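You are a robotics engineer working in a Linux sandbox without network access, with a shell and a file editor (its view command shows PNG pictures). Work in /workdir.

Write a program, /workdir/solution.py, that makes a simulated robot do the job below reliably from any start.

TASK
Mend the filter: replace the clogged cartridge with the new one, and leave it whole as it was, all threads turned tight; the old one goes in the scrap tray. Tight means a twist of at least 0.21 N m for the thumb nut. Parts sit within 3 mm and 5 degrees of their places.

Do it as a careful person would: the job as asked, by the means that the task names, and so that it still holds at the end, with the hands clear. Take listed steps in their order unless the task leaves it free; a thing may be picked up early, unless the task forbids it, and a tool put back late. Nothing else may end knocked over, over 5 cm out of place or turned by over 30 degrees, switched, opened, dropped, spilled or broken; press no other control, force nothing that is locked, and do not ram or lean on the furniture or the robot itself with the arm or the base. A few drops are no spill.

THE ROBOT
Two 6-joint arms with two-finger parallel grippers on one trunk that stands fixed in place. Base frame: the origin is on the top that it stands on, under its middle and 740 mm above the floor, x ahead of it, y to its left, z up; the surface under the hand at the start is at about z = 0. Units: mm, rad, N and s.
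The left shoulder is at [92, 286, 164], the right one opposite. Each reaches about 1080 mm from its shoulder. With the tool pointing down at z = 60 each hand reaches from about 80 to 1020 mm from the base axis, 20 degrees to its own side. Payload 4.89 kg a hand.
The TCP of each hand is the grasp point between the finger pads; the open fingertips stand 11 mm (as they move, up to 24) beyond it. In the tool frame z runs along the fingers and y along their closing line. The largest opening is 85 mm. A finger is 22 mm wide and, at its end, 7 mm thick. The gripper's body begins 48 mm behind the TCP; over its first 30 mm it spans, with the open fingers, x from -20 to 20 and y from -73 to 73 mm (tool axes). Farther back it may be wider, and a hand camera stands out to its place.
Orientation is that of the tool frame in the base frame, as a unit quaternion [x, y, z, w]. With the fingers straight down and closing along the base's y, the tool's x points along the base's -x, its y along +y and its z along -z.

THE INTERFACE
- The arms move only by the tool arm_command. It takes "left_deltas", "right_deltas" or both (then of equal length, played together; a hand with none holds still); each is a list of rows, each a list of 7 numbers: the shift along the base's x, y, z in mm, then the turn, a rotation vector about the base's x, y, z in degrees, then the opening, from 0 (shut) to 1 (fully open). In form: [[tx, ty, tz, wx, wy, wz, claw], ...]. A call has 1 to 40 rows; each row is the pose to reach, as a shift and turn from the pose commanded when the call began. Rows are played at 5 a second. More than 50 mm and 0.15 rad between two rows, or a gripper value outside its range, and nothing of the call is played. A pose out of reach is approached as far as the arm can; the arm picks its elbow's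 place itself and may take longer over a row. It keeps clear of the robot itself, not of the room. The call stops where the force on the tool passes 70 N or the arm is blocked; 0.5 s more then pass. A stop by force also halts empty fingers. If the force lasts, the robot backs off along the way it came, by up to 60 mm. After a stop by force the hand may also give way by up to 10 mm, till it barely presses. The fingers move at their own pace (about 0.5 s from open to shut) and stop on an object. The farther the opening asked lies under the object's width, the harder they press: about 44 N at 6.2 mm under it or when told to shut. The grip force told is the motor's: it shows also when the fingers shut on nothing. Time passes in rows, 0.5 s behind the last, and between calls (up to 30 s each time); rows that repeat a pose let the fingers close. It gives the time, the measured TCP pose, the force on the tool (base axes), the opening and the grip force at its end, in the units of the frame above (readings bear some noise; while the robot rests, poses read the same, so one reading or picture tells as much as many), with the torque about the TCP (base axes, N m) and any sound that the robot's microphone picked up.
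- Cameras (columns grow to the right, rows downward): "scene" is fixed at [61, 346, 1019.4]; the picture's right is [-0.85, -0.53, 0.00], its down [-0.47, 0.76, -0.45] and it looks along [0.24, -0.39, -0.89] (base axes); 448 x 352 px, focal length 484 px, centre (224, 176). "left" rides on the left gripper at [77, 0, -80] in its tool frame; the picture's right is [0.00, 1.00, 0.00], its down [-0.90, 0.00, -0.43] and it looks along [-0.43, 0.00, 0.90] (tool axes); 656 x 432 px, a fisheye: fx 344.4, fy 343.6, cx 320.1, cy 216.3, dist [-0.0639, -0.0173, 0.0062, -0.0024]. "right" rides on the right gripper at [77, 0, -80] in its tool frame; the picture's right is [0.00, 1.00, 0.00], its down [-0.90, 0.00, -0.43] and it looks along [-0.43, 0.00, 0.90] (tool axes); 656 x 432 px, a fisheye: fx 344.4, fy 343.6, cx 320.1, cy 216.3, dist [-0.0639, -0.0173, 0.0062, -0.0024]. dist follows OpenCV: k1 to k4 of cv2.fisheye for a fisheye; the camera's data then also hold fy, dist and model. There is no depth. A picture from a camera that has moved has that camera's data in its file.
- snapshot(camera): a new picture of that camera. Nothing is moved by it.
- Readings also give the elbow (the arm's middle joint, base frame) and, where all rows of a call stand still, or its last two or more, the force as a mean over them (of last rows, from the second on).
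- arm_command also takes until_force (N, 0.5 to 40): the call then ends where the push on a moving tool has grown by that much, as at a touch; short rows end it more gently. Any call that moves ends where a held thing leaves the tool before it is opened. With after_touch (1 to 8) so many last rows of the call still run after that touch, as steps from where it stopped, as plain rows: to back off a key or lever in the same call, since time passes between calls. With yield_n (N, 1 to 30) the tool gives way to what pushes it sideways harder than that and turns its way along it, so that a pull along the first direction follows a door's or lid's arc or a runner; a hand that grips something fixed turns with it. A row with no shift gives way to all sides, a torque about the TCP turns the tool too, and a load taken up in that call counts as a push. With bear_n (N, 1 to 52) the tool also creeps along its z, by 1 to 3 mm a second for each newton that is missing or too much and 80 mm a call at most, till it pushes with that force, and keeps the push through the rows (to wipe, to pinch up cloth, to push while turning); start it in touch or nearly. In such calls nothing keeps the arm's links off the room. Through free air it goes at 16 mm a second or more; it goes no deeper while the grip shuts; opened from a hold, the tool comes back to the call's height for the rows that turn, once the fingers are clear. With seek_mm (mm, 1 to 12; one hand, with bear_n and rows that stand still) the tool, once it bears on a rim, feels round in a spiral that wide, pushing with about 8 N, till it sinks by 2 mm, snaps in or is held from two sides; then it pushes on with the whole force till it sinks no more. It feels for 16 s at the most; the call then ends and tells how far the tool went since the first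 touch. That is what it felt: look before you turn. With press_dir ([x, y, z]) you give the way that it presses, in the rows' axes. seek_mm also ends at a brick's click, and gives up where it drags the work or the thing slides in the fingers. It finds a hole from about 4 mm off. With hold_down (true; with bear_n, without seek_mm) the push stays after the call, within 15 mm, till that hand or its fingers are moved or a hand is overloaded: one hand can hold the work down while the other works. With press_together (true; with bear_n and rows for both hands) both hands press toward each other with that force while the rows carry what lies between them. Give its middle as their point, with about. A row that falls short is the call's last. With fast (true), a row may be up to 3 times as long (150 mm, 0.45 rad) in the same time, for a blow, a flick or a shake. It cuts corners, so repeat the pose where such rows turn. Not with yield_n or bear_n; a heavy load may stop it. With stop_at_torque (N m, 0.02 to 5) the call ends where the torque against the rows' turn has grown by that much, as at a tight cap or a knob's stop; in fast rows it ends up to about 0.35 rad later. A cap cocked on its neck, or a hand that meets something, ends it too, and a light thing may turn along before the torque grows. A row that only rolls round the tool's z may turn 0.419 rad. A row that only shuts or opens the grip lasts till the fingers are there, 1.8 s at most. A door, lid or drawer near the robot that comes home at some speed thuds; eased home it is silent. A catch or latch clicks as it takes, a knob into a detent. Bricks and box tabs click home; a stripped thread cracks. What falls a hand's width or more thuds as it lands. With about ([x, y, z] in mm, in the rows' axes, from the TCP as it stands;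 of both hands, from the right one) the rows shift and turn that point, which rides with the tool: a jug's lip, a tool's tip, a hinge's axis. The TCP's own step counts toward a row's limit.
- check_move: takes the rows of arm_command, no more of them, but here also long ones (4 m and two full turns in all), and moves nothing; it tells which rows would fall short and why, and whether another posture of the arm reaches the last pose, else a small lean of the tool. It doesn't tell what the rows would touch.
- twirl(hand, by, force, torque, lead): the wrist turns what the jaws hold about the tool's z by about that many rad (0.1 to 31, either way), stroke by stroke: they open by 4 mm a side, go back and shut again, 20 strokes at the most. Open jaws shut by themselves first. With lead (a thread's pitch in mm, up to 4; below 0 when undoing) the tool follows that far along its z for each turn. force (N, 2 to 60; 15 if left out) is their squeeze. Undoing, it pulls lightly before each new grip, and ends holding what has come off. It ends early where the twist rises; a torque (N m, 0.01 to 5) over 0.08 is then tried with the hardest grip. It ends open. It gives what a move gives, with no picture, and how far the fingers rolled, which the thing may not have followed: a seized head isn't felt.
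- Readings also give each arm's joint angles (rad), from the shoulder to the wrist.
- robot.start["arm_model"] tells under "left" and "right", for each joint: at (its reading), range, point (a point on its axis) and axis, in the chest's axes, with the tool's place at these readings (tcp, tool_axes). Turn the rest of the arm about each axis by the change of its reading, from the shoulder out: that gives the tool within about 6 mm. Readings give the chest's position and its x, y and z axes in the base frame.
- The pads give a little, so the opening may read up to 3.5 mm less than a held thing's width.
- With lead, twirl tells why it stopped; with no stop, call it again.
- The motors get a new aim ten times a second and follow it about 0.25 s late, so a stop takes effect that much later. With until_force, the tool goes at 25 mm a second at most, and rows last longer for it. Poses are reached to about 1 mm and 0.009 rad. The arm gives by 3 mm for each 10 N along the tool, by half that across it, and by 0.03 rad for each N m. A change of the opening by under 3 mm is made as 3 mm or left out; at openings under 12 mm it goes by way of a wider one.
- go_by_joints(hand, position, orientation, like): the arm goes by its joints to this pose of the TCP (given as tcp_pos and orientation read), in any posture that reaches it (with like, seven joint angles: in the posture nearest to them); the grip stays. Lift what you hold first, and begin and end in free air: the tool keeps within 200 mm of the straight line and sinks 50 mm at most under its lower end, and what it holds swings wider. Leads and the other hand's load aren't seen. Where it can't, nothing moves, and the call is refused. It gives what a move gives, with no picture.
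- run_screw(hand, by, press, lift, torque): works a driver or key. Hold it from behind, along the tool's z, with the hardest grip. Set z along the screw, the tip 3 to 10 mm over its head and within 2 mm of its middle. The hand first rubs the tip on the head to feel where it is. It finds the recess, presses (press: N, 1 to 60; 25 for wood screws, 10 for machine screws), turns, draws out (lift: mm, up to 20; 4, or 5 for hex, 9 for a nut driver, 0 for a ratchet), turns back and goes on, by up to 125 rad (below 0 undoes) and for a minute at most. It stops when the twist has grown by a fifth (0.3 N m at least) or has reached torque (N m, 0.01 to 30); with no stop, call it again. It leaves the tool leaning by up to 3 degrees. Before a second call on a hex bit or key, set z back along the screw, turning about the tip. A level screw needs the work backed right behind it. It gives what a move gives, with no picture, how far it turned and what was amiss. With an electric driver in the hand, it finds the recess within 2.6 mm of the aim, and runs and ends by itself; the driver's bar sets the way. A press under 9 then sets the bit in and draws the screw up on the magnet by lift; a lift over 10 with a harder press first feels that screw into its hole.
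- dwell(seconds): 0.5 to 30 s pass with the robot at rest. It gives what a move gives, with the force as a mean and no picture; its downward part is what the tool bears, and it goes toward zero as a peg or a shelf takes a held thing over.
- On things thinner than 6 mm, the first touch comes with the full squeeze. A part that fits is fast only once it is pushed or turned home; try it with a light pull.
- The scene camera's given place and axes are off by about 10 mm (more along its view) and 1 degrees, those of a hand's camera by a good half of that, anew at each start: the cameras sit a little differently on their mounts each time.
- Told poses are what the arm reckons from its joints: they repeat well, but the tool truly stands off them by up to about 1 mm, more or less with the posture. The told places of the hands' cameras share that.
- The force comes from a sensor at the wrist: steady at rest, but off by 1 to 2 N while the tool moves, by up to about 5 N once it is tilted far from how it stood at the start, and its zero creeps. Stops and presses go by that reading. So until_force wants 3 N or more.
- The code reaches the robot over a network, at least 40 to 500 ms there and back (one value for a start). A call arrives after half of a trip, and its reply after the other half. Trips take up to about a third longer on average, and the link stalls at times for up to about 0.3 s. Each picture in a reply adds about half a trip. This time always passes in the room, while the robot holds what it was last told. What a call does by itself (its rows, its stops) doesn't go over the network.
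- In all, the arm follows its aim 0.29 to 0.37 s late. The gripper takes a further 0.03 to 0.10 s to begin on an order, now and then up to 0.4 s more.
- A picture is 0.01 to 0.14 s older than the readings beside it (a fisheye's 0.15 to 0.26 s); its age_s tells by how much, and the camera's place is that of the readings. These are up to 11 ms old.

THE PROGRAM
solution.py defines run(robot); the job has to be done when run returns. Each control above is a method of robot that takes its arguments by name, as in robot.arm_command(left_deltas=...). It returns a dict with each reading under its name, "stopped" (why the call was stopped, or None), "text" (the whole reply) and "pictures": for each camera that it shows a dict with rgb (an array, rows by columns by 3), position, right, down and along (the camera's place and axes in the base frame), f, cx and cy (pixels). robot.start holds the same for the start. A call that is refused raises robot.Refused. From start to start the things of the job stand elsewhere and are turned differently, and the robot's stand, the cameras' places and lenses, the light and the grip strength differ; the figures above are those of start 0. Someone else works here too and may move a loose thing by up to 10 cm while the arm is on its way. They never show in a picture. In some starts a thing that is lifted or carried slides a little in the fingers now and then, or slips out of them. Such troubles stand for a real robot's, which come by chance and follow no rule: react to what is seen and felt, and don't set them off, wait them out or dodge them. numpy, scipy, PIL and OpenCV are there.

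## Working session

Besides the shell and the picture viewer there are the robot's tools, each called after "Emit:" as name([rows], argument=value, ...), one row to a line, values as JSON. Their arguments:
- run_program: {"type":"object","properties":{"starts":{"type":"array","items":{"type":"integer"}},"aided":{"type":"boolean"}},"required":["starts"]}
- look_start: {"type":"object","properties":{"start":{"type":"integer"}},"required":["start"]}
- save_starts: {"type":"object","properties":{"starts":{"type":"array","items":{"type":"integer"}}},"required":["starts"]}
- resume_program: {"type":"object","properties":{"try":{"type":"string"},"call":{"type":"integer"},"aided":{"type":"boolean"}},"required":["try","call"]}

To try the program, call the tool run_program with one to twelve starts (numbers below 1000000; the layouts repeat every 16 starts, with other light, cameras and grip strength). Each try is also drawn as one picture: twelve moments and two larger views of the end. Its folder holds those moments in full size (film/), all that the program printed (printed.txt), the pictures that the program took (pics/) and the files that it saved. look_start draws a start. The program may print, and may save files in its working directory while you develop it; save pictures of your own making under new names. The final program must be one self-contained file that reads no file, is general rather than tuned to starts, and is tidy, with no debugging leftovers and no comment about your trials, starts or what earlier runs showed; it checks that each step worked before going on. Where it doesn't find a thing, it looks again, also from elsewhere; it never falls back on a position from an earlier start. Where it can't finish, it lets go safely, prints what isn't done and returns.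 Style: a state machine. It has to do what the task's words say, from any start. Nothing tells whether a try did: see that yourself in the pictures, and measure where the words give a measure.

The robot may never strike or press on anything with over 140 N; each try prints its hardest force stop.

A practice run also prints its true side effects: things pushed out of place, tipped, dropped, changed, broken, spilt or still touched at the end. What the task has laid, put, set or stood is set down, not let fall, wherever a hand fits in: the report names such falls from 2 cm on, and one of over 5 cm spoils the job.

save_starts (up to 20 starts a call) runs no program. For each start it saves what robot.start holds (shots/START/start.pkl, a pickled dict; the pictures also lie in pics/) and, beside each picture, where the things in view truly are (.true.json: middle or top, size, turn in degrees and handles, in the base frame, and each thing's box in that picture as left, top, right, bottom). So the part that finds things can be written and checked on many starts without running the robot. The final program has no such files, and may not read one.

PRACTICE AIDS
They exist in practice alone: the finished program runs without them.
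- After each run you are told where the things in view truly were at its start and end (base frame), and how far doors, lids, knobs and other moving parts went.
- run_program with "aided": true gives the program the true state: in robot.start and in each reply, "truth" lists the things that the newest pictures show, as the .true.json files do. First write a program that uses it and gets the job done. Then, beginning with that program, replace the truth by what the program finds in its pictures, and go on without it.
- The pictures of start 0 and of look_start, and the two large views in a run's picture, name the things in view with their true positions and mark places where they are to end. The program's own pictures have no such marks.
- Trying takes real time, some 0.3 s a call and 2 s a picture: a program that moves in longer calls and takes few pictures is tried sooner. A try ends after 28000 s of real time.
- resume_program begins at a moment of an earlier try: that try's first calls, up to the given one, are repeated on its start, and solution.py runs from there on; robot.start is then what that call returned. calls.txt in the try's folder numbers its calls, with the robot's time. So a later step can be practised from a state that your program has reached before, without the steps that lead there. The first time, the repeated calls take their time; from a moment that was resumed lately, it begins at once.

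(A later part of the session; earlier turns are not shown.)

```bash
cd /workdir && cat src/d_table.py src/e_hand.py
```

```text
# ---------------------------------------------------------------------------- room on the table

class Table:
    """A map of how high things stand. What hasn't been seen to be empty counts as tall."""
    CELL = 4.0
    TALL = 270.0
    X, Y = np.arange(-40, 760, CELL), np.arange(-480, 640, CELL)

    def __init__(self):
        self.cells = np.stack(np.meshgrid(self.X, self.Y, [0.0], indexing="ij"), -1)[:, :, 0]
        self.ground = np.full(self.cells.shape[:2], self.TALL, np.float32)

    def index(self, points):
        i = np.round((points[..., :2] - self.cells[0, 0, :2]) / self.CELL).astype(int)
        return tuple(np.moveaxis(np.clip(i, 0, np.subtract(self.ground.shape, 1)), -1, 0))

    def carve(self, view):
        """The space in front of bare wood is empty."""
        wood = cv2.erode(view.wood(), np.ones((3, 3), np.uint8)).astype(np.float32)
        for z in np.arange(0, self.TALL, 15):
            high = self.ground > z
            empty = sample(wood, view.project(self.cells[high] + z * UP)) > 0.99
            self.ground[high] = np.where(empty, z, self.ground[high])

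    def grown(self, heights, margin):
        size = 2 * int(round(margin / self.CELL)) + 1
        return cv2.dilate(heights, cv2.getStructuringElement(cv2.MORPH_ELLIPSE, (size, size)))

    def stamp(self, points):
        heights = np.zeros_like(self.ground)
        np.maximum.at(heights, self.index(points), points[:, 2])
        return cv2.morphologyEx(heights, cv2.MORPH_CLOSE, np.ones((3, 3), np.uint8))

    def explain(self, points):
        """Take a known thing and its blind spots out of the ground map."""
        self.ground[self.grown(self.stamp(points), 20) > 0] = 0

    def block(self, points):
        """Keep off a spot where something unknown may stand."""
        self.ground = np.maximum(self.ground, self.stamp(points + 30 * UP))

    def heights(self, points):
        return np.maximum(self.ground, self.stamp(points))


# ---------------------------------------------------------------------------- moving

class Trouble(Exception):
    """Something didn't go as it should."""


@dataclass(frozen=True)
class Pose:
    """The TCP's place, the hand's turn about the vertical and about its closing line, and its opening."""
    place: np.ndarray
    yaw: float = 0.0
    pitch: float = 0.0
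    gap: float = 85.0

    @property
    def axes(self):
        return spin(z=self.yaw) @ spin(y=-self.pitch) @ np.diag([-1.0, 1.0, -1.0])

    def but(self, **changes):
        return replace(self, **changes)

    def raised(self, by):
        return self.but(place=self.place + by * UP)

    def at(self, z):
        return self.raised(z - self.place[2])

    def way_to(self, end, step, turn):
        shift, yaw, pitch = end.place - self.place, end.yaw - self.yaw, end.pitch - self.pitch
        count = int(np.ceil(max(1, np.linalg.norm(shift) / step, np.hypot(yaw, pitch) / turn)))
        return [Pose(self.place + s * shift, self.yaw + s * yaw, self.pitch + s * pitch, end.gap)
                for s in np.arange(1, count + 1) / count]


class Hand:
    """One arm, moved by absolute poses."""
    ROLL = 165.0            # how far the wrist may roll each way
    QUICK_ROLL = 22.0       # a row that only rolls

    def __init__(self, robot, side):
        self.robot, self.side, self.reply = robot, side, robot.start
        model = robot.start["arm_model"][side]
        self.base = np.add(robot.start["chest position"], model["point"][0])
        self.aside = np.subtract(model["tcp"], model["point"][0]) @ model["axis"][1]
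        self.aim = Pose(self.tcp)
        self.adrift = np.zeros(3, bool)
        self.adopt()

    def read(self, name):
        return np.array(self.reply[f"{self.side}_{name}"], float)

    @property
    def tcp(self):
        return self.read("tcp_pos")

    @property
    def axes(self):
        return Rotation.from_quat(self.read("orientation")).as_matrix()

    def swing(self, place):
        """The arm's heading with the hand at a place: there the wrist is in the middle of its roll."""
        x, y, _ = place - self.base
        return np.degrees(np.arctan2(y, x) - np.arcsin(np.clip(self.aside / np.hypot(x, y), -1, 1)))

    def unwound(self, pose):
        middle = self.swing(pose.place)
        return pose.but(yaw=middle + wrap(pose.yaw - middle))

    def adopt(self):
        """Take the measured pose for the commanded one, as the robot does after a stop."""
        self.aim_axes = self.axes
        yaw = heading(self.axes)
        ahead, _, up = spin(z=-yaw) @ self.axes[:, 2]
        self.aim = self.unwound(Pose(self.tcp, yaw, np.degrees(np.arctan2(ahead, -up)), self.aim.gap))

    def way(self, poses, step, turn):
        return [pose for a, b in zip([self.aim, *poses], poses) for pose in a.way_to(b, step, turn)]

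    def rows(self, way):
        turns = Rotation.from_matrix([pose.axes @ self.aim_axes.T for pose in way]).as_rotvec(degrees=True)
        rows = [[*(pose.place - self.aim.place), *turn, pose.gap / 85] for pose, turn in zip(way, turns)]
        return {f"{self.side}_deltas": np.array(rows).tolist()}

    def reaches(self, *poses):
        return "fall short" not in self.robot.check_move(**self.rows(self.way(poses, 100, 30)))["text"]

    def move(self, *poses, step=40.0, turn=7.5, rest=0, **guard):
        """Pass through the poses; true if the guard (a force or a torque) ended the move."""
        way = self.way(poses, step, turn) + [poses[-1]] * rest
        for first in range(0, len(way), 40):
            part = way[first:first + 40]
            self.reply = self.robot.arm_command(**self.rows(part), **guard)
            self.aim, self.aim_axes = part[-1], part[-1].axes
            stop = self.reply["stopped"] or ("out of reach" if "out of reach" in self.reply["text"] else "")
            if "until_force" in guard and "asked" in stop:
                self.aim, self.adrift[2] = self.aim.at(self.tcp[2]), True
                return True
            if stop:
                self.adopt()
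                if "asked" in stop:
                    return True
                self.adrift[:] = True
                raise Trouble(stop)
        return False

    def feel_down(self, z):
        """Come straight down, slowly; true at a touch."""
        return self.move(self.aim.at(z), step=8, rest=1, until_force=7)

    def rise(self, z):
        """Go straight up, gently at first, and make good in free air what a stop has left unknown."""
        gentle = self.aim.way_to(self.aim.at(min(z, self.aim.place[2] + 30)), 10, 1)
        self.move(*gentle, self.aim.at(z), step=25, rest=1)
        self.aim = self.aim.but(place=np.where(self.adrift, self.tcp, self.aim.place))
        self.adrift[:] = False

    def set_gap(self, gap):
        self.move(self.aim.but(gap=gap), rest=2)

    def seek(self):
        """Feel round for the hole that a held thing has just missed."""
        self.reply = self.robot.arm_command(**self.rows([self.aim] * 3), bear_n=8, seek_mm=4)
        self.adopt()
        self.adrift[:] = True

    def grips(self, kind):
        return self.aim.gap == 0 and abs(self.read("opening") - kind.width) < 4

    def twist(self, readings=1):
        """The torque about the vertical, at rest."""
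        torques = [self.read("moment")[2]]
        while len(torques) < readings:
            self.move(self.aim)
            torques.append(self.read("moment")[2])
        return float(np.mean(torques))
```

```bash
cd /workdir && cat src/f_plan.py dev/hook.py
```

```text
# ---------------------------------------------------------------------------- planning

@dataclass(frozen=True)
class Hold:
    """How a thing sits in the fingers."""
    angle: float            # the hand's yaw less the thing's turn
    pitch: float            # the hand's pitch when the thing is upright
    offset: np.ndarray      # the thing's foot in the tool's frame

    @classmethod
    def plain(cls, kind, angle, pitch=0.0):
        pads = 12.0
        return cls(angle, pitch, pads * UP + (pads - kind.grip) * UP @ Pose(UP, 0, pitch).axes)

    def pose(self, place, turn, gap):
        pose = Pose(place, turn + self.angle, self.pitch, gap)
        return pose.but(place=place - pose.axes @ self.offset)


@dataclass(eq=False)
class Thing:
    name: str
    kind: Kind
    seat: np.ndarray = None         # its place in the filter
    place: np.ndarray = None        # where it was last seen or put
    turn: float = 0.0
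    hold: Hold = None

    def __post_init__(self):
        self.hold = Hold.plain(self.kind, 45.0 if self.kind.round else -90.0)

    def cloud(self):
        return self.place + self.kind.shape.cloud @ spin(z=self.turn).T

    def cloud_in_hand(self):
        upright = Pose(UP, self.hold.angle, self.hold.pitch).axes
        return self.hold.offset + self.kind.shape.cloud @ upright

    def note(self, seen):
        self.place = seen.place
        if not self.kind.round:
            self.turn += wrap(heading(seen.axes) - self.turn, 180)


def underside(gap):
    """The fingers, their knuckles, the gripper's body and its camera, seen from below in the tool's frame."""
    half, tip = gap / 2, fingertip(gap)
    plates = [((-11, 11), (half, half + 12), tip), ((-18, 18), (half, half + 28), tip - 36),
              ((-20, 20), (0, 73), -48), ((40, 105), (0, 28), -65)]
    side = np.vstack([lattice(x, y, (z, z), step=6) for x, y, z in plates])
    return np.vstack([side, side * [1, -1, 1], circle(42, -78, 40)])


class Planner:
    """Chooses poses that keep the hand clear of the given obstacles and of all else on the table."""

    def __init__(self, hand, table, obstacles):
        self.hand, self.table = hand, table
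        self.heights = table.heights(obstacles)
        self.layers = [table.grown(self.heights, margin) for margin in (4, 8, 16)]

    def room(self, points):
        """How many of the margins the points keep."""
        index = self.table.index(points)
        return sum((layer[index] < points[:, 2]).all() for layer in self.layers)

    def cruise(self, start, end, load=()):
        """The TCP's height that takes the hand and its load over everything between two poses."""
        body = np.vstack([underside(0), underside(85), *load])
        need = 0.0
        for pose in [start, *start.way_to(end, 16, 10)]:
            points = body @ pose.axes.T
            under = np.maximum(self.layers[-1][self.table.index(pose.place + points)], STUD_TOP)
            need = max(need, (under + 15 - points[:, 2]).max())
        return need

    def in_reach(self, pose, kind):
        above = STUD_TOP + 15 + kind.grip
        return self.hand.reaches(self.hand.aim.at(max(above, self.hand.aim.place[2])), pose.at(above), pose)

    def roomiest(self, kind, options):
        """Of (hold, place, turn) options, the first with the most room that the arm can take."""
        body, rated = underside(kind.gap), []
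        for hold, place, turn in options:
            pose = self.hand.unwound(hold.pose(place, turn, kind.gap))
            if abs(pose.yaw - self.hand.swing(pose.place)) < 150:
                rated.append((self.room(pose.place + body @ pose.axes.T), pose, (hold, place, turn)))
        rated.sort(key=lambda entry: -entry[0])
        return next((option for room, pose, option in rated if room and self.in_reach(pose, kind)), None)

    @staticmethod
    def turns(kind):
        """The turns that make no difference to a thing, least first."""
        return sorted(range(-180, 180, 15 if kind.round else 180), key=abs)

    def grasp(self, thing):
        """A hold for the thing where it stands: from straight above if possible, else leaning."""
        for pitches in ((0,), (20, -20), (35, -35)):
            holds = [Hold.plain(thing.kind, thing.hold.angle + turn, pitch)
                     for turn in self.turns(thing.kind) for pitch in pitches]
            option = self.roomiest(thing.kind, [(hold, thing.place, thing.turn) for hold in holds])
            if option:
                return option[0]
        return None

    def landing(self, thing, place, turn):
        """The place and turn at which the held thing can be put down there."""
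        option = self.roomiest(thing.kind, [(thing.hold, place, turn + more) for more in self.turns(thing.kind)])
        return option and option[1:]

    def wrist(self, pose):
        """The underside of the wrist's three housings."""
        arm = spin(z=self.hand.swing(pose.place))
        return np.vstack([pose.place + arm @ at + circle(55, 190, 24) for at in ([0, 0, 0], [-100, 0, 0], [-100, 130, 0])])

    def parking(self, thing, near):
        """A roomy place and turn on the table, where the thing stays in reach even if it is shifted."""
        table, kind = self.table, thing.kind
        free = table.CELL * cv2.distanceTransform((self.heights == 0).astype(np.uint8), cv2.DIST_L2, 5)
        spots = table.cells[free > 30][::5]
        spots = spots[abs(apart(spots, self.hand.base) - 540) < 190]
        foot = kind.shape.cloud[kind.shape.cloud[:, 2] < 2][::3]
        turns = np.arange(-180, 180, 15.0)
        clear = np.array([free[table.index(spots[:, None] + foot @ spin(z=turn).T)].min(1) for turn in turns])
        roll = abs(wrap(turns + thing.hold.angle - self.hand.swing(near)))
        merit = np.minimum(clear, 55) - 0.08 * apart(spots, near) - 0.02 * roll[:, None]
        merit[(clear < 12) | (roll[:, None] > 100)] = -np.inf
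        body = underside(kind.gap)
        for t, k in zip(*np.unravel_index(np.argsort(-merit, axis=None)[:20000], merit.shape)):
            if np.isinf(merit[t, k]):
                continue
            pose = self.hand.unwound(thing.hold.pose(spots[k], turns[t], kind.gap))
            if self.room(np.vstack([pose.place + body @ pose.axes.T, self.wrist(pose)])) == len(self.layers):
                if self.in_reach(pose, kind):
                    return spots[k], turns[t]
                merit[:, apart(spots, spots[k]) < 40] = -np.inf
        return None




# ======================================================================== DEV HOOKS
import pickle, time as _time, builtins, traceback
np.set_printoptions(suppress=True, precision=1, linewidth=200)
_LOG = open('log.txt', 'w'); _META = []; _S = dict(calls=0, state='', job=None, truth=[])
def log(*a): builtins.print(*a, file=_LOG, flush=True)
_KEY = {NUT: 'nut', YOKE: 'yoke', BELL: 'bell', SCREEN: 'screen', CAP: 'cap', NEW: 'new cart', CLOGGED: 'clogged', TRAY: 'tray'}
def _true(kind, near):
    t = [t for t in _S['truth'] if _KEY.get(kind, '?') in t['name'] and 'centre' in t]
    if not t: return ''
    t = min(t, key=lambda t: np.linalg.norm(np.array(t['centre']) - near))
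    return f"TRUE {t['centre'][:2]} z{t['foot_top_z'][0]} tilt {t['tilt']} yaw {t['yaw']}"
class _Robot:
    def __init__(self, robot): self.r, self.start, self.Refused = robot, robot.start, robot.Refused
    def __getattr__(self, name):
        def call(**kw):
            _S['calls'] += 1
            try: r = getattr(self.r, name)(**kw)
            except self.Refused as e: log('   REFUSED', name, e); raise
            if r.get('truth'): _S['truth'] = r['truth']
            if name == 'check_move':
                if 'every row' not in r['text']: log('   check:', r['text'][:160].replace('\n', ' | '))
            elif name != 'snapshot':
                t = ' | '.join(l for l in r['text'].split('\n') if not l.startswith(('left_', 'right_', 'chest', 't:', 'left joints', 'right joints')))
                if r['stopped'] or 'reach' in t or 'heard' in t or 'sound' in t or 'seek_mm' in kw or _S['state'] in ('unscrew', 'tighten', 'screw'):
                    log('   call', _S['calls'], 't', r['t'], 'tcp', r['left_tcp_pos'], 'open', r['left_opening'], 'F', r['left_contact_force'], 'Mz', r['left_moment'][2], t[:200], _true(_S['job'].thing.kind, np.array(r['left_tcp_pos'])))
            return r
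        return call
def _wrap_state(name):
    f = getattr(Job, name)
    def g(self):
        _S['state'] = name; t0 = _time.process_time()
        log(f"{name.upper()} {self.thing.name}/{self.goal.name} t={self.hand.reply['t']} call={_S['calls']} aim={self.hand.aim.place} yaw={self.hand.aim.yaw:.0f} pitch={self.hand.aim.pitch:.0f} place={self.thing.place}")
        try: r = f(self)
        except Trouble as e: log('   TROUBLE', e); builtins.print('TROUBLE', self.thing.name, name, str(e)[:70]); raise
        if name == 'carry': log('   landing', self.landing, 'regrip', self.regrip, '->', r.name)
        if name == 'take_stock': log('   new', self.new.place, 'tray', self.tray.place, round(self.tray.turn))
        if name == 'gauge': log('   filter', self.filter.place, round(heading(self.filter.axes), 2), round(self.filter.quality, 2), self.camera.mount); pickle.dump((self.camera.mount, self.filter.place, self.filter.axes), open('gauge.pkl', 'wb'))
        if name in ('search', 'give_up') or (name, r.name) in (('carry', 'CARRY'), ('put_down', 'CARRY'), ('grip', 'LOCATE'), ('screw', 'UNSCREW'), ('tighten', 'SCREW')): builtins.print('..', self.thing.name, name, '->', r.name)
        return r
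    setattr(Job, name, g)
for _s in State:
    if _s is not State.DONE: _wrap_state(_s.name.lower())
_look = Job.look
def _look2(self):
    v = _look(self)
    _META.append(dict(call=_S['calls'], truth=_S['truth'], pos=self.hand.tcp, quat=self.hand.read('orientation'), opening=float(self.hand.read('opening')), state=_S['state'], thing=self.thing.name, goal=self.goal.name, place=self.thing.place, turn=self.thing.turn, aim=(self.hand.aim.yaw, self.hand.aim.pitch), hold=(self.thing.hold.angle, self.thing.hold.pitch, self.thing.hold.offset), holding=self.holding, lens={k: v.picture[k] for k in v.picture if k != 'rgb'}))
    pickle.dump(_META, open('meta.pkl', 'wb'))
    return v
Job.look = _look2
_fit = fit
def fit(views, kind, place, axes, slack, *a, **k):
    s = _fit(views, kind, place, axes, slack, *a, **k)
    if _S['state'] not in ('survey', 'gauge', 'take_stock') and k.get('reaches') != (5, 3, 2, 2):
        log(f"   fit#{_S['calls']} {_KEY.get(kind)} {s.place} d={s.place - place} lean {lean(s.axes):.1f} q {s.quality:.2f} tint {s.tinted:.2f}", _true(kind, s.place))
    return s
_bare = View.bare
def _bare2(self, p):
    b = _bare(self, p); log(f'   bare {b:.2f}'); return b
View.bare = _bare2
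_spot = Job.spot
def _spot2(self, thing, views):
    r = _spot(self, thing, views); log(f"   spot#{_S['calls']}", thing.name, r, thing.place, _true(thing.kind, thing.place if thing.place is not None else np.zeros(3))); return r
Job.spot = _spot2
def run(robot):
    job = _S['job'] = Job(_Robot(robot))
    try: job.run()
    except Exception: log(traceback.format_exc()); raise
    log('END t', job.hand.reply['t'], 'calls', _S['calls'], 'cpu', round(_time.process_time()))
```

```bash
cd /workdir && cat src/g_job.py
```

```text
# ---------------------------------------------------------------------------- the job

class Goal(Enum):
    TABLE = "set aside"
    TRAY = "put in the scrap tray"
    SEAT = "fitted"
    TIGHT = "turned tight"


class State(Enum):
    SURVEY = auto()
    GAUGE = auto()
    TAKE_STOCK = auto()
    LOCATE = auto()
    SEARCH = auto()
    GRIP = auto()
    UNSCREW = auto()
    CARRY = auto()
    PUT_DOWN = auto()
    SCREW = auto()
    TIGHTEN = auto()
    NEXT_STEP = auto()
    INSPECT = auto()
    RECOVER = auto()
    GIVE_UP = auto()
    DONE = auto()


LOOKOUTS = [np.array([x, y, 380.0]) for x, y in ((380, 300), (270, 160), (230, -40), (370, -130))]
STOWED = Pose(np.array([420.0, -480.0, 420.0]))
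HOVER = 70.0                # the height over a grasp from which a thing is measured
THREAD = 6.5                # a nut's travel on its stud
STROKE_LEAD = 2 * Hand.ROLL / 360       # the thread's pitch is 1 mm
NUT_LOOSE = 37.0            # the opening that clears a nut between strokes
TIGHT = 0.35                # N m; 0.21 is asked, the rest covers the sensor's noise
MOST_TROUBLES, MOST_STATES = 4, 45      # in one step


class Job:
    """The state machine. Each state is the method of its name, and returns the next state."""

    def __init__(self, robot):
        self.refused = robot.Refused
        self.hand, self.idle_hand = Hand(robot, "left"), Hand(robot, "right")
        self.snapshot = lambda: robot.snapshot(camera="left")["pictures"]["left"]
        self.camera = Camera(robot.start["pictures"]["left"], self.hand.tcp, self.hand.axes)
        self.table = Table()
        self.filter, self.frame, self.views = None, np.zeros((0, 3)), []

        nuts = [Thing(f"{name} thumb nut", NUT, np.array([0, side * STUD_Y, 185]))
                for name, side in (("left", 1), ("right", -1))]
        shell = [Thing("yoke", YOKE, 173 * UP), Thing("bell", BELL, 24 * UP),
                 Thing("screen", SCREEN, 24 * UP), Thing("end cap", CAP, 104 * UP)]
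        self.old, self.new = Thing("clogged cartridge", CLOGGED, 24 * UP), Thing("new cartridge", NEW, 24 * UP)
        self.tray = Thing("scrap tray", TRAY)
        self.parts = [*nuts, *shell, self.old]
        self.things = [*self.parts, self.new, self.tray]
        self.steps = [(thing, Goal.TABLE) for thing in nuts + shell]
        self.steps += [(self.old, Goal.TRAY), (self.new, Goal.SEAT)]
        self.steps += [(thing, Goal.SEAT) for thing in reversed(nuts + shell)]
        self.steps += [(nuts[k], Goal.TIGHT) for k in (1, 0, 1)] + [(self.old, Goal.TRAY)]

        self.started = False        # all things have been found
        self.holding = False        # the step's thing hangs in the fingers
        self.regrip = False         # it has to be set aside and taken anew
        self.landing = None         # goal, place and turn of the descent to come
        self.lookouts = None        # what is left of the current search
        self.troubles, self.states = [], 0

    def run(self):
        state = State.SURVEY
        while state is not State.DONE:
            self.states += 1
            try:
                state = getattr(self, state.name.lower())()
            except (Trouble, self.refused) as trouble:
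                self.troubles.append(str(trouble))
                state = State.RECOVER
            if state is not State.DONE and (len(self.troubles) > MOST_TROUBLES or self.states > MOST_STATES):
                state = State.GIVE_UP

    # ---- helpers

    @property
    def thing(self):
        return self.steps[0][0]

    @property
    def goal(self):
        return self.steps[0][1]

    def others(self, thing):
        return [other for other in self.things if other is not thing and other.place is not None]

    def planner(self):
        return Planner(self.hand, self.table, np.vstack([self.frame, *(t.cloud() for t in self.others(self.thing))]))

    def load(self):
        return [self.thing.cloud_in_hand()[::7]] if self.holding else []

    def lift_clear(self, towards=None):
        """Rise to the height at which the hand can cross to a pose, and tell that height."""
        aim = self.hand.aim
        height = self.planner().cruise(aim, towards or aim, self.load())
        if aim.place[2] < height - 1:
            self.hand.rise(height)
        return height

    def cross(self, pose):
        """Go over everything to above a pose."""
        height = max(self.lift_clear(pose), pose.place[2])
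        self.hand.move(pose.at(height).but(gap=0 if self.holding else pose.gap), rest=1)
        self.check_grip()

    def go(self, pose):
        """Bring the empty hand to a pose, from above."""
        hand = self.hand
        if apart(pose.place, hand.aim.place) > 6 or abs(pose.yaw - hand.aim.yaw) + abs(pose.pitch - hand.aim.pitch) > 5:
            self.cross(pose)
        elif pose.place[2] > hand.aim.place[2] + 1:
            hand.rise(pose.place[2])
        level = pose.at(hand.aim.place[2])
        if apart(level.place, hand.aim.place) + abs(level.yaw - hand.aim.yaw) + abs(level.gap - hand.aim.gap) > 0.1:
            hand.move(level, rest=1)
        if pose.place[2] < hand.aim.place[2] - 1 and hand.feel_down(pose.place[2]):
            raise Trouble(f"the hand met something on its way to the {self.thing.name}")

    def check_grip(self):
        if self.holding and not self.hand.grips(self.thing.kind):
            raise Trouble(f"the {self.thing.name} has left the fingers")

    def look(self):
        return View(self.camera, self.snapshot(), self.hand.tcp, float(self.hand.read("opening")))

    def look_from(self, pose):
        self.cross(pose)
        return self.past_load(self.look())

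    def past_load(self, view):
        for cloud in self.load():
            view.paint(view.open, view.tcp + cloud @ view.axes.T, 0.0, rim=6)
        return view

    def spot(self, thing, views):
        """Note where the pictures agree on showing a thing, on the table or in the filter."""
        taken = [other.place for other in self.others(thing) if other.place[2] < 10 and other is not self.tray]
        seen = [s for view in views for s in search(view, thing.kind, view.tcp * [1, 1, 0], 330)
                if thing is self.tray or all(apart(s.place, place) > 24 for place in taken)]
        if self.started and thing.seat is not None:
            seen += [s for view in views for s in search(view, thing.kind, thing.seat, 6)]

        def votes(one):
            credit = 1.0 if self.table.ground[self.table.index(one.place)] < 170 else 0.3
            return credit * sum(s.quality * s.tinted for s in (one, *seen) if apart(s.place, one.place) < 12)

        if seen:
            thing.note(max(seen, key=votes))
        return bool(seen)

    def hunt(self, thing):
        """Look for a thing from one place after another: round the hand first, then over the whole table."""
        hand = self.hand
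        if self.lookouts is None:
            here = hand.aim.at(320).place
            poses = [(here, turn) for turn in (0, 120, -120)] + [(p, turn) for turn in (0, -100) for p in LOOKOUTS]
            self.lookouts = (Pose(place, hand.swing(place) + turn) for place, turn in poses)
        self.lift_clear()
        if not any(self.spot(thing, [self.look_from(pose)]) for pose in self.lookouts if hand.reaches(pose)):
            raise Trouble(f"the {thing.name} is nowhere to be seen")

    def on_stud(self, thing):
        return thing.kind is NUT and apart(thing.place, thing.seat) < 3 and thing.place[2] > thing.seat[2] - 4

    def in_tray(self, place, rim):
        x, y, z = (place - self.tray.place) @ spin(z=self.tray.turn)
        return abs(x) < 63 - rim and abs(y) < 53 - rim and z < 8

    def arrived(self, view, seen):
        """Whether the step's thing is seen to stand where the step wants it."""
        thing, place = self.thing, seen.place
        if lean(seen.axes) > 5:
            return False
        if self.goal is Goal.TABLE:
            return place[2] < 3 and not self.in_tray(place, 0)
        if self.goal is Goal.TRAY:
            thing_cloud = thing.cloud()
            view.paint(view.open, thing_cloud, 0.0, rim=3)
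            return self.in_tray(place, 24) and view.bare(place + circle(34, 0, 40)) < 0.5
        square = thing.kind.round or abs(wrap(thing.turn - heading(self.filter.axes), 180)) < 4
        return square and apart(place, thing.seat) < 3 and abs(place[2] - thing.seat[2]) < 3

    def gauge_hold(self, view):
        """Measure how the held thing has slid or tipped in the fingers; false if it can't be made out."""
        thing, hold, axes = self.thing, self.thing.hold, self.hand.aim.axes
        level = spin(z=self.hand.aim.yaw)
        own = level if thing.kind.round else level @ spin(z=90)
        slack = np.array([3, 0.5, 5, 0, 2, 0] if thing.kind.round else [0.5, 3, 5, 2, 0, 0.5])
        foot = view.tcp + axes @ hold.offset
        seen = fit([view], thing.kind, foot, own, slack, reaches=(14, 10, 8, 6, 4, 3, 2, 2))
        ahead, _, up = seen.axes[:, 2] @ level
        tip = np.degrees(np.arctan2(ahead, up))
        if abs(tip) < 3.5:
            seen, tip = fit([view], thing.kind, foot, own, slack * [1, 1, 1, 0, 0, 0], reaches=(14, 10, 8, 6, 4, 3, 2, 2)), 0.0
        if seen.quality < 0.28:
            return False
        slid = (seen.place - foot) @ axes * [1, 0, 1]
        thing.hold = Hold(hold.angle, self.hand.aim.pitch + tip, hold.offset + slid ** 3 / (slid ** 2 + 1.2 ** 2))
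        return True

    def foot(self):
        return self.hand.tcp + self.hand.aim.axes @ self.thing.hold.offset

    def let_go(self):
        self.hand.set_gap(self.thing.kind.gap)
        self.holding = self.regrip = False

    def stroke(self, nut, z, yaw):
        """Let go of a nut on its stud, roll the wrist to yaw and grip again."""
        hand = self.hand
        loose = Pose(nut.seat, hand.aim.yaw, gap=NUT_LOOSE).at(z)
        hand.move(hand.aim.but(gap=NUT_LOOSE), loose, loose.but(yaw=yaw), turn=hand.QUICK_ROLL, rest=2)
        unloaded = hand.read("contact_force")[2], hand.twist()
        hand.set_gap(0)
        if not hand.grips(NUT):
            raise Trouble(f"the {nut.name} isn't between the fingers")
        return unloaded

    # ---- states

    def survey(self):
        """Stow the other arm, look over the table and find the filter."""
        self.idle_hand.move(STOWED)
        yaw = (0, -50, 50)[len(self.troubles) % 3]
        self.views = [self.look_from(Pose(place, yaw)) for place in LOOKOUTS]
        seen = [spot_filter(view, view.tcp * [1, 1, 0], 330) for view in self.views]
        self.filter = max(filter(None, seen), key=lambda s: s.quality, default=None)
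        if not self.filter:
            raise Trouble("the filter is nowhere to be seen")
        return State.GAUGE

    def gauge(self):
        """Look at the filter from four sides: that gives its pose and the error of the camera's mount."""
        hand, near = self.hand, []
        over = Pose(self.filter.place).at(270)
        self.cross(over)
        hand.move(over)
        for turn in (-135, -45, 45, 135):
            hand.move(over.but(yaw=hand.swing(over.place) + turn), turn=hand.QUICK_ROLL, rest=1)
            near.append(self.look())
        whole = gauge_filter([view for view in self.views if view.shows(self.filter.place + 185 * UP)], near, self.filter)
        if not whole:
            self.camera.mount = np.zeros(6)
            raise Trouble("the filter can't be made out from close by")
        self.filter, self.camera.mount = whole, whole.mount
        self.frame = whole.place + FRAME.cloud @ whole.axes.T
        for thing in (*self.parts, self.new):
            thing.seat = whole.place + whole.axes @ thing.seat
        for thing in self.parts:
            thing.place, thing.turn = thing.seat, heading(whole.axes)
        self.views += near
        for view in self.views:
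            self.table.carve(view)
        self.table.explain(self.frame)
        return State.TAKE_STOCK

    def take_stock(self):
        """Find the new cartridge and the tray before anything is taken apart."""
        for thing in (self.new, self.tray):
            self.lookouts = None
            if not self.spot(thing, self.views):
                self.hunt(thing)
            self.table.explain(thing.cloud())
        self.started, self.lookouts, self.troubles = True, None, []
        return State.LOCATE

    def locate(self):
        """Measure the step's thing from just above, and choose what to do with it."""
        thing = self.thing
        hold = self.planner().grasp(thing)
        if not hold:
            return State.SEARCH
        thing.hold, before = hold, (thing.place, thing.turn)
        self.go(self.hand.unwound(hold.pose(thing.place, thing.turn, thing.kind.gap)).raised(HOVER))
        view = self.look()
        seen = measure(view, thing.kind, thing.place, thing.turn)
        if not seen:
            thing.hold = replace(hold, angle=hold.angle + (90 if thing.kind.round else 180))
            return State.SEARCH
        thing.note(seen)
        if apart(thing.place, before[0]) > 6 or abs(thing.turn - before[1]) > 5:
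            return State.LOCATE
        self.lookouts = None
        if self.goal in (Goal.SEAT, Goal.TIGHT) and self.on_stud(thing):
            down = thing.place[2] < thing.seat[2] + 2.5
            return State.TIGHTEN if down and self.goal is Goal.TIGHT else State.SCREW
        return State.NEXT_STEP if self.arrived(view, seen) else State.GRIP

    def search(self):
        self.hunt(self.thing)
        return State.LOCATE

    def grip(self):
        """Come down round the thing, see that it is still there, and shut the fingers."""
        thing, hand = self.thing, self.hand
        if self.on_stud(thing):
            thing.place = thing.seat * [1, 1, 0] + thing.place[2] * UP
        self.go(hand.unwound(thing.hold.pose(thing.place, thing.turn, thing.kind.gap)))
        seen = fit([self.look()], thing.kind, thing.place, spin(z=thing.turn), (4, 4, 0, 0, 0, 0))
        if seen.quality < 0.28 or apart(seen.place, thing.place) > 3.5:
            return State.LOCATE
        if self.on_stud(thing):
            return State.UNSCREW
        hand.set_gap(0)
        self.holding = True
        self.check_grip()
        return State.CARRY

    def unscrew(self):
        """Turn the nut up its stud, stroke by stroke, till a light pull finds it free."""
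        nut, hand = self.thing, self.hand
        middle, z = hand.swing(nut.seat), hand.aim.place[2]
        for _ in range(10):
            unloaded, _ = self.stroke(nut, z, middle - hand.ROLL)
            z = min(z + STROKE_LEAD, nut.seat[2] + THREAD + NUT.grip + 0.5)
            turned = hand.aim.at(z + 0.5).but(yaw=middle + hand.ROLL)
            hand.move(turned, turned.at(z + 2.5), turn=hand.QUICK_ROLL, rest=2)
            if hand.read("contact_force")[2] - unloaded > -2.7:
                self.holding = True
                self.check_grip()
                return State.CARRY
        raise Trouble(f"the {nut.name} doesn't come off")

    def carry(self):
        """Take the held thing to above its goal, and see that both are as expected."""
        thing, goal, planner, landing = self.thing, self.goal, self.planner(), None
        self.lift_clear()
        self.check_grip()
        if goal is Goal.TRAY and not self.regrip:
            landing = planner.landing(thing, self.tray.place + 4 * UP, thing.turn)
        elif goal is not Goal.TABLE and not self.regrip:
            start = thing.seat + (THREAD * UP if thing.kind is NUT else 0)
            landing = planner.landing(thing, start, heading(self.filter.axes))
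        if not landing:
            goal, landing = Goal.TABLE, planner.parking(thing, self.filter.place)
        if not landing:
            raise Trouble(f"there is no room to put the {thing.name}")
        self.landing = place, turn = landing
        self.cross(self.hand.unwound(thing.hold.pose(place, turn, 0)))
        view = self.look()
        if not self.gauge_hold(view) and goal is not Goal.TABLE:
            self.regrip = True
            return State.CARRY
        self.past_load(view)
        if goal is Goal.TABLE:
            spot = place + (thing.kind.shape.cloud * [1, 1, 0]) @ spin(z=turn).T
            if view.bare(spot) < 0.8:
                self.table.block(spot)
                return State.CARRY
        elif goal is Goal.TRAY:
            seen = fit([view], TRAY, self.tray.place, spin(z=self.tray.turn), (6, 6, 0, 0, 0, 3))
            if seen.quality < 0.2 or seen.tinted < 0.4:
                self.hunt(self.tray)
                return State.CARRY
            self.tray.note(seen)
            self.landing = self.tray.place + 4 * UP, turn
        return State.PUT_DOWN

    def put_down(self):
        """Lower the thing till it touches, and let go only if it has come all the way down."""
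        thing, hand, (place, turn) = self.thing, self.hand, self.landing
        pose = hand.unwound(thing.hold.pose(place, turn, 0))
        hand.move(pose.at(hand.aim.place[2]))
        fitting = place[2] > 10
        for last_try in (False, True):
            if not hand.feel_down(pose.place[2] - 8):
                self.check_grip()
                if fitting or not hand.feel_down(fingertip(0)):
                    break
            self.check_grip()
            gauged = self.gauge_hold(self.look())
            if self.foot()[2] < place[2] + 3 or not (gauged or fitting):
                thing.place, thing.turn = place, turn
                self.let_go()
                return State.LOCATE
            if last_try or not fitting:
                break
            hand.seek()
        if fitting:
            self.regrip = True
        else:
            self.table.block(place + (thing.kind.shape.cloud * [1, 1, 0]) @ spin(z=turn).T)
        return State.CARRY

    def screw(self):
        """Run the nut down its stud till the twist rises."""
        nut, hand = self.thing, self.hand
        middle, lowest = hand.swing(nut.seat), nut.seat[2] + NUT.grip
        z = max(nut.place[2] + NUT.grip, lowest)
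        self.go(Pose(nut.seat, hand.aim.yaw, gap=NUT.gap).at(z))
        for _ in range(12):
            self.stroke(nut, z, middle + hand.ROLL)
            z = max(z - STROKE_LEAD, lowest)
            if hand.move(hand.aim.at(max(z - 1, lowest)).but(yaw=middle - hand.ROLL), turn=10, stop_at_torque=0.12):
                break
        else:
            raise Trouble(f"the {nut.name} doesn't catch its thread")
        if z > lowest + 2.5:
            return State.UNSCREW
        self.let_go()
        nut.place = nut.seat
        return State.LOCATE if self.goal is Goal.TIGHT else State.NEXT_STEP

    def tighten(self):
        """Turn the nut on in small steps till the wrist reads the twist."""
        nut, hand = self.thing, self.hand
        z = nut.seat[2] + NUT.grip
        self.go(Pose(nut.seat, hand.aim.yaw, gap=NUT.gap).at(z))
        _, unloaded = self.stroke(nut, z, hand.swing(nut.seat) + 90)
        for _ in range(40):
            hand.move(hand.aim.but(yaw=hand.aim.yaw - 2), rest=1)
            if hand.twist() - unloaded > TIGHT - 0.06 and hand.twist(readings=4) - unloaded > TIGHT:
                self.let_go()
                return State.NEXT_STEP
        self.let_go()
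        return State.SCREW

    def next_step(self):
        self.lift_clear()
        if len(self.steps) == 1:
            return State.INSPECT
        self.steps.pop(0)
        self.troubles, self.states = [], 0
        return State.LOCATE

    def inspect(self):
        """See the filter whole, and leave the hand well above it."""
        over = Pose(self.filter.place).at(300)
        whole = fit([self.look_from(over)], FILTER, self.filter.place, self.filter.axes, (3, 3, 0, 0, 0, 3))
        self.hand.rise(400)
        good = whole.sure and apart(whole.place, self.filter.place) < 3
        print("The filter is mended." if good else "All steps are done, but the filter doesn't look whole.")
        return State.DONE

    def recover(self):
        """After a trouble: carry on with what is still held, else let go, draw back and look again."""
        self.lookouts = None
        if self.holding and self.hand.grips(self.thing.kind):
            return State.CARRY
        lost = self.holding
        self.let_go()
        self.lift_clear()
        if not self.started:
            return State.TAKE_STOCK if len(self.frame) else State.SURVEY
        return State.SEARCH if lost else State.LOCATE

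    def give_up(self):
        """Set down what is held, draw back, and tell what is left."""
        for wind_up in (self.set_down, self.let_go, self.lift_clear):
            try:
                wind_up()
            except (Trouble, self.refused) as trouble:
                print(f"While drawing back: {trouble}.")
        print(f"Stopped: {self.troubles[-1] if self.troubles else f'no headway with the {self.thing.name}'}.")
        for left in dict.fromkeys(f"Not done: the {thing.name} isn't {goal.value}." for thing, goal in self.steps):
            print(left)
        return State.DONE

    def set_down(self):
        if self.holding:
            self.lift_clear()
            landing = self.planner().parking(self.thing, self.filter.place)
            if landing:
                self.cross(self.hand.unwound(self.thing.hold.pose(*landing, 0)))
            self.hand.feel_down(fingertip(0))


def run(robot):
    Job(robot).run()
```

```bash
cd /workdir && ls runs | tail -8; grep -n "TIGHTEN\|SCREW" runs/014_start5/log.txt | head -20; awk '/^TIGHTEN/{c++} c==1' runs/014_start5/log.txt | cut -c1-150 | head -70
```

```text
013_start15
013_start6
013_start7
013_start8
013_start9
014_start0
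014_start11
014_start5
13:UNSCREW left thumb nut/TABLE t=41.2 call=24 aim=[309.4 157.  210.5] yaw=45 pitch=0 place=[309.4 157.  185. ]
53:UNSCREW right thumb nut/TABLE t=151.7 call=63 aim=[309.4  33.  210.5] yaw=45 pitch=0 place=[309.4  33.  185. ]
294:SCREW right thumb nut/SEAT t=649.6 call=332 aim=[309.4  33.  286.9] yaw=45 pitch=0 place=[309.1  33.2 191.5]
335:SCREW left thumb nut/SEAT t=776.9 call=375 aim=[309.4 157.  286.6] yaw=45 pitch=0 place=[308.9 156.8 191.5]
363:TIGHTEN right thumb nut/TIGHT t=881.2 call=402 aim=[309.4  33.  280.5] yaw=45 pitch=0 place=[309.6  32.8 185. ]
453:TIGHTEN left thumb nut/TIGHT t=982.3 call=491 aim=[309.4 157.  280.5] yaw=45 pitch=0 place=[309.1 157.  185. ]
516:TIGHTEN right thumb nut/TIGHT t=1055.1 call=553 aim=[309.6  32.8 280.5] yaw=45 pitch=0 place=[309.   33.3 185. ]
TIGHTEN right thumb nut/TIGHT t=881.2 call=402 aim=[309.4  33.  280.5] yaw=45 pitch=0 place=[309.6  32.8 185. ]
   call 403 t 885.2 tcp [309.7, 32.8, 211.2] open 46.0 F [-0.9, 0.0, 0.0] Mz 0.05  TRUE [310.0, 33.0] z184.0 tilt 0 yaw -42.0
   call 404 t 887.2 tcp [309.7, 32.8, 211.2] open 37.2 F [-0.7, 0.2, 0.4] Mz 0.03  TRUE [310.0, 33.0] z184.0 tilt 0 yaw -42.0
   call 405 t 888.8 tcp [309.5, 33.0, 211.2] open 28.0 F [-3.0, 2.6, 2.8] Mz 0.03  TRUE [310.0, 33.0] z184.0 tilt 0 yaw -42.0
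   call 406 t 889.9 tcp [309.5, 33.0, 211.2] open 28.0 F [-2.1, 1.5, 1.8] Mz 0.3  TRUE [310.0, 33.0] z184.0 tilt 0 yaw -43.0
   call 407 t 891.1 tcp [309.5, 33.0, 211.2] open 28.0 F [-1.5, 0.9, 1.4] Mz 0.38  TRUE [310.0, 33.0] z184.0 tilt 0 yaw -45.0
   call 408 t 892.1 tcp [309.5, 33.0, 211.1] open 28.0 F [0.9, -2.3, 0.0] Mz 0.24  TRUE [310.0, 33.0] z184.0 tilt 0 yaw -45.0
   call 409 t 893.0 tcp [309.5, 33.0, 211.1] open 28.0 F [-0.5, -0.6, -0.1] Mz 0.12  TRUE [310.0, 33.0] z184.0 tilt 0 yaw -45.0
   call 410 t 894.0 tcp [309.5, 33.0, 211.1] open 28.0 F [-2.1, 0.5, 0.4] Mz 0.09  TRUE [310.0, 33.0] z184.0 tilt 0 yaw -45.0
   call 411 t 895.2 tcp [309.5, 33.0, 211.1] open 28.0 F [-0.8, 0.3, -0.4] Mz 0.32  TRUE [310.0, 33.0] z184.0 tilt 0 yaw -45.0
   call 412 t 896.2 tcp [309.5, 33.0, 211.0] open 28.0 F [-1.9, 1.2, 0.8] Mz 0.14  TRUE [310.0, 33.0] z184.0 tilt 0 yaw -45.0
   call 413 t 897.1 tcp [309.5, 33.0, 211.0] open 28.0 F [-1.4, 0.9, 1.2] Mz 0.14  TRUE [310.0, 33.0] z184.0 tilt 0 yaw -45.0
   call 414 t 898.1 tcp [309.5, 33.0, 211.0] open 28.0 F [0.4, -1.4, -0.3] Mz 0.09  TRUE [310.0, 33.0] z184.0 tilt 0 yaw -45.0
   call 415 t 899.3 tcp [309.5, 33.0, 211.0] open 28.0 F [-1.1, 0.9, 1.0] Mz 0.29  TRUE [310.0, 33.0] z184.0 tilt 0 yaw -45.0
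   call 416 t 900.5 tcp [309.5, 33.0, 211.0] open 28.0 F [-0.6, 0.2, 0.2] Mz 0.24  TRUE [310.0, 33.0] z184.0 tilt 0 yaw -46.0
   call 417 t 901.6 tcp [309.5, 33.0, 210.9] open 27.6 F [-2.2, 1.3, 1.9] Mz 0.22  TRUE [310.0, 33.0] z184.0 tilt 0 yaw -46.0
   call 418 t 902.8 tcp [309.5, 33.0, 210.9] open 27.6 F [-0.2, -0.7, 0.0] Mz 0.18  TRUE [310.0, 33.0] z184.0 tilt 0 yaw -46.0
   call 419 t 904.0 tcp [309.5, 33.0, 210.9] open 27.6 F [-0.9, -0.6, 0.2] Mz 0.13  TRUE [310.0, 33.0] z184.0 tilt 0 yaw -46.0
   call 420 t 905.2 tcp [309.5, 33.0, 210.9] open 27.2 F [-0.8, 0.2, 0.6] Mz 0.1  TRUE [310.0, 33.0] z184.0 tilt 0 yaw -46.0
   call 421 t 906.3 tcp [309.5, 33.0, 210.9] open 27.2 F [0.3, -0.9, -0.3] Mz 0.22  TRUE [310.0, 33.0] z184.0 tilt 0 yaw -46.0
   call 422 t 907.5 tcp [309.5, 33.0, 210.9] open 26.8 F [-1.5, 0.3, 1.3] Mz 0.32  TRUE [310.0, 33.0] z184.0 tilt 0 yaw -46.0
   call 423 t 908.5 tcp [309.5, 33.0, 210.9] open 26.8 F [-0.8, 0.4, 1.6] Mz 0.23  TRUE [310.0, 33.0] z184.0 tilt 0 yaw -46.0
   call 424 t 909.5 tcp [309.5, 33.0, 210.9] open 26.8 F [-0.5, 0.2, 1.1] Mz 0.17  TRUE [310.0, 33.0] z184.0 tilt 0 yaw -46.0
   call 425 t 910.4 tcp [309.5, 33.0, 210.9] open 26.8 F [0.5, -1.1, -0.3] Mz 0.1  TRUE [310.0, 33.0] z184.0 tilt 0 yaw -46.0
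   call 426 t 911.6 tcp [309.5, 33.1, 210.9] open 27.2 F [-0.6, -0.3, 0.4] Mz 0.44  TRUE [310.0, 33.0] z184.0 tilt 0 yaw -47.0
   call 427 t 912.6 tcp [309.5, 33.0, 210.8] open 27.2 F [-1.0, -0.4, 0.0] Mz 0.25  TRUE [310.0, 33.0] z184.0 tilt 0 yaw -47.0
   call 428 t 913.5 tcp [309.5, 33.0, 210.8] open 27.2 F [-2.0, 0.9, 1.2] Mz 0.22  TRUE [310.0, 33.0] z184.0 tilt 0 yaw -47.0
   call 429 t 914.5 tcp [309.5, 33.1, 210.8] open 27.2 F [0.5, -1.3, -0.1] Mz 0.14  TRUE [310.0, 33.0] z184.0 tilt 0 yaw -47.0
   call 430 t 915.7 tcp [309.5, 33.1, 210.8] open 27.2 F [-0.6, -0.6, -0.1] Mz 0.49  TRUE [310.0, 33.0] z184.0 tilt 0 yaw -48.0
   call 431 t 916.7 tcp [309.5, 33.1, 210.8] open 27.2 F [0.5, -2.0, 0.0] Mz 0.28  TRUE [310.0, 33.0] z184.0 tilt 0 yaw -48.0
   call 432 t 917.6 tcp [309.5, 33.1, 210.8] open 27.2 F [-2.4, 0.7, 2.0] Mz 0.34  TRUE [310.0, 33.0] z184.0 tilt 0 yaw -48.0
   call 433 t 918.6 tcp [309.5, 33.1, 210.8] open 27.2 F [-1.5, 0.3, 0.2] Mz 0.21  TRUE [310.0, 33.0] z184.0 tilt 0 yaw -48.0
   call 434 t 919.8 tcp [309.5, 33.1, 210.7] open 27.2 F [-2.1, 0.6, 1.5] Mz 0.52  TRUE [310.0, 33.0] z184.0 tilt 0 yaw -49.0
   call 435 t 920.8 tcp [309.5, 33.1, 210.7] open 27.2 F [0.6, -1.4, -0.1] Mz 0.26  TRUE [310.0, 33.0] z184.0 tilt 0 yaw -49.0
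   call 436 t 921.7 tcp [309.5, 33.1, 210.7] open 27.2 F [0.4, -1.6, 0.4] Mz 0.19  TRUE [310.0, 33.0] z184.0 tilt 0 yaw -50.0
   call 437 t 922.7 tcp [309.5, 33.1, 210.7] open 27.2 F [-0.9, -0.4, 0.3] Mz 0.24  TRUE [310.0, 33.0] z184.0 tilt 0 yaw -50.0
   call 438 t 923.9 tcp [309.3, 33.3, 210.3] open 27.2 F [-1.9, 0.8, 2.0] Mz 0.55  TRUE [310.0, 33.0] z184.0 tilt 0 yaw -51.0
   call 439 t 924.9 tcp [309.3, 33.3, 210.3] open 27.2 F [-1.8, 0.4, 1.5] Mz 0.41  TRUE [310.0, 33.0] z184.0 tilt 0 yaw -51.0
   call 440 t 925.8 tcp [309.3, 33.3, 210.3] open 27.2 F [0.1, -1.3, 0.4] Mz 0.19  TRUE [310.0, 33.0] z184.0 tilt 0 yaw -51.0
   call 441 t 926.8 tcp [309.3, 33.3, 210.3] open 27.2 F [-0.9, 0.3, -0.2] Mz 0.28  TRUE [310.0, 33.0] z184.0 tilt 0 yaw -51.0
   call 442 t 928.0 tcp [309.3, 33.3, 210.2] open 27.2 F [-1.4, 0.6, 1.4] Mz 0.61  TRUE [310.0, 33.0] z184.0 tilt 0 yaw -52.0
   call 443 t 929.0 tcp [309.3, 33.3, 210.2] open 27.2 F [0.3, -1.7, -0.1] Mz 0.28  TRUE [310.0, 33.0] z184.0 tilt 0 yaw -52.0
   call 444 t 929.9 tcp [309.3, 33.3, 210.2] open 27.2 F [-0.7, -0.1, 0.2] Mz 0.29  TRUE [310.0, 33.0] z184.0 tilt 0 yaw -52.0
   call 445 t 930.9 tcp [309.3, 33.3, 210.1] open 27.2 F [-0.6, -0.3, 0.1] Mz 0.31  TRUE [310.0, 33.0] z184.0 tilt 0 yaw -52.0
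   call 446 t 932.1 tcp [309.4, 33.3, 210.1] open 27.6 F [-1.3, 0.1, -0.4] Mz 0.5  TRUE [310.0, 33.0] z184.0 tilt 0 yaw -53.0
   call 447 t 933.0 tcp [309.3, 33.3, 210.1] open 27.6 F [-0.1, -1.2, 0.0] Mz 0.3  TRUE [310.0, 33.0] z184.0 tilt 0 yaw -53.0
   call 448 t 934.0 tcp [309.3, 33.3, 210.0] open 27.6 F [0.0, -0.7, 0.0] Mz 0.24  TRUE [310.0, 33.0] z184.0 tilt 0 yaw -53.0
   call 449 t 935.0 tcp [309.3, 33.3, 210.0] open 27.6 F [-1.0, 0.1, 0.5] Mz 0.32  TRUE [310.0, 33.0] z184.0 tilt 0 yaw -53.0
   call 450 t 937.1 tcp [309.4, 33.3, 210.1] open 27.6 F [0.4, -1.8, 0.4] Mz 0.25  TRUE [310.0, 33.0] z184.0 tilt 0 yaw -54.0
   call 451 t 938.3 tcp [309.4, 33.3, 210.2] open 27.6 F [-1.0, -0.1, 0.1] Mz 0.45  TRUE [310.0, 33.0] z184.0 tilt 0 yaw -54.0
   call 452 t 939.2 tcp [309.4, 33.3, 210.2] open 27.6 F [-0.4, -0.7, -0.5] Mz 0.18  TRUE [310.0, 33.0] z184.0 tilt 0 yaw -54.0
   call 453 t 940.2 tcp [309.5, 33.3, 210.3] open 27.6 F [-0.4, -0.3, -0.2] Mz 0.18  TRUE [310.0, 33.0] z184.0 tilt 0 yaw -54.0
   call 454 t 941.2 tcp [309.5, 33.3, 210.3] open 27.6 F [-0.5, -0.2, 0.1] Mz 0.19  TRUE [310.0, 33.0] z184.0 tilt 0 yaw -54.0
   call 455 t 942.4 tcp [309.5, 33.4, 210.4] open 27.6 F [-0.5, -1.1, 0.2] Mz 0.41  TRUE [310.0, 33.0] z184.0 tilt 0 yaw -54.0
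   call 456 t 943.3 tcp [309.5, 33.3, 210.4] open 27.6 F [-1.4, 0.3, 0.0] Mz 0.25  TRUE [310.0, 33.0] z184.0 tilt 0 yaw -54.0
   call 457 t 944.3 tcp [309.5, 33.3, 210.5] open 28.0 F [0.0, -1.0, -0.1] Mz 0.09  TRUE [310.0, 33.0] z184.0 tilt 0 yaw -54.0
   call 458 t 945.3 tcp [309.5, 33.4, 210.5] open 28.0 F [-1.3, 0.8, 0.2] Mz 0.23  TRUE [310.0, 33.0] z184.0 tilt 0 yaw -54.0
   call 459 t 946.5 tcp [309.5, 33.4, 210.6] open 28.0 F [-0.2, -1.2, -0.2] Mz 0.34  TRUE [310.0, 33.0] z184.0 tilt 0 yaw -55.0
   call 460 t 947.4 tcp [309.6, 33.3, 210.6] open 28.0 F [-1.1, 0.1, -0.1] Mz 0.23  TRUE [310.0, 33.0] z184.0 tilt 0 yaw -55.0
   call 461 t 948.4 tcp [309.6, 33.4, 210.7] open 28.0 F [0.2, -1.4, -0.1] Mz 0.07  TRUE [310.0, 33.0] z184.0 tilt 0 yaw -55.0
   call 462 t 949.4 tcp [309.6, 33.4, 210.7] open 28.0 F [-1.7, 1.2, 0.3] Mz 0.28  TRUE [310.0, 33.0] z184.0 tilt 0 yaw -55.0
   call 463 t 950.5 tcp [309.6, 33.4, 210.8] open 28.0 F [-0.9, -0.5, 0.1] Mz 0.38  TRUE [310.0, 33.0] z184.0 tilt 0 yaw -55.0
   call 464 t 951.5 tcp [309.6, 33.3, 210.8] open 28.0 F [-2.0, 0.6, -0.1] Mz 0.34  TRUE [310.0, 33.0] z184.0 tilt 0 yaw -55.0
   call 465 t 952.5 tcp [309.5, 33.2, 211.0] open 28.0 F [-1.0, 0.4, 0.2] Mz 0.14  TRUE [310.0, 33.0] z184.0 tilt 0 yaw -55.0
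   call 466 t 953.5 tcp [309.5, 33.3, 211.1] open 28.0 F [0.4, -1.2, 0.0] Mz -0.02  TRUE [310.0, 33.0] z184.0 tilt 0 yaw -55.0
   call 467 t 954.6 tcp [309.5, 33.2, 211.1] open 28.0 F [-0.4, -0.9, -0.1] Mz 0.31  TRUE [310.0, 33.0] z184.0 tilt 0 yaw -55.0
   call 468 t 955.8 tcp [309.6, 33.2, 211.1] open 28.0 F [-1.2, 0.4, 0.2] Mz 0.18  TRUE [310.0, 33.0] z184.0 tilt 0 yaw -55.0
   call 469 t 957.9 tcp [309.6, 33.2, 211.1] open 27.6 F [-0.8, 0.1, 0.9] Mz 0.09  TRUE [310.0, 33.0] z184.0 tilt 0 yaw -55.0
   call 470 t 959.1 tcp [309.6, 33.2, 211.0] open 27.6 F [-0.9, 0.1, -0.1] Mz 0.11  TRUE [310.0, 33.0] z184.0 tilt 0 yaw -55.0
   call 471 t 960.2 tcp [309.7, 33.2, 211.0] open 27.6 F [-1.1, -0.7, -0.3] Mz 0.14  TRUE [310.0, 33.0] z184.0 tilt 0 yaw -55.0
```

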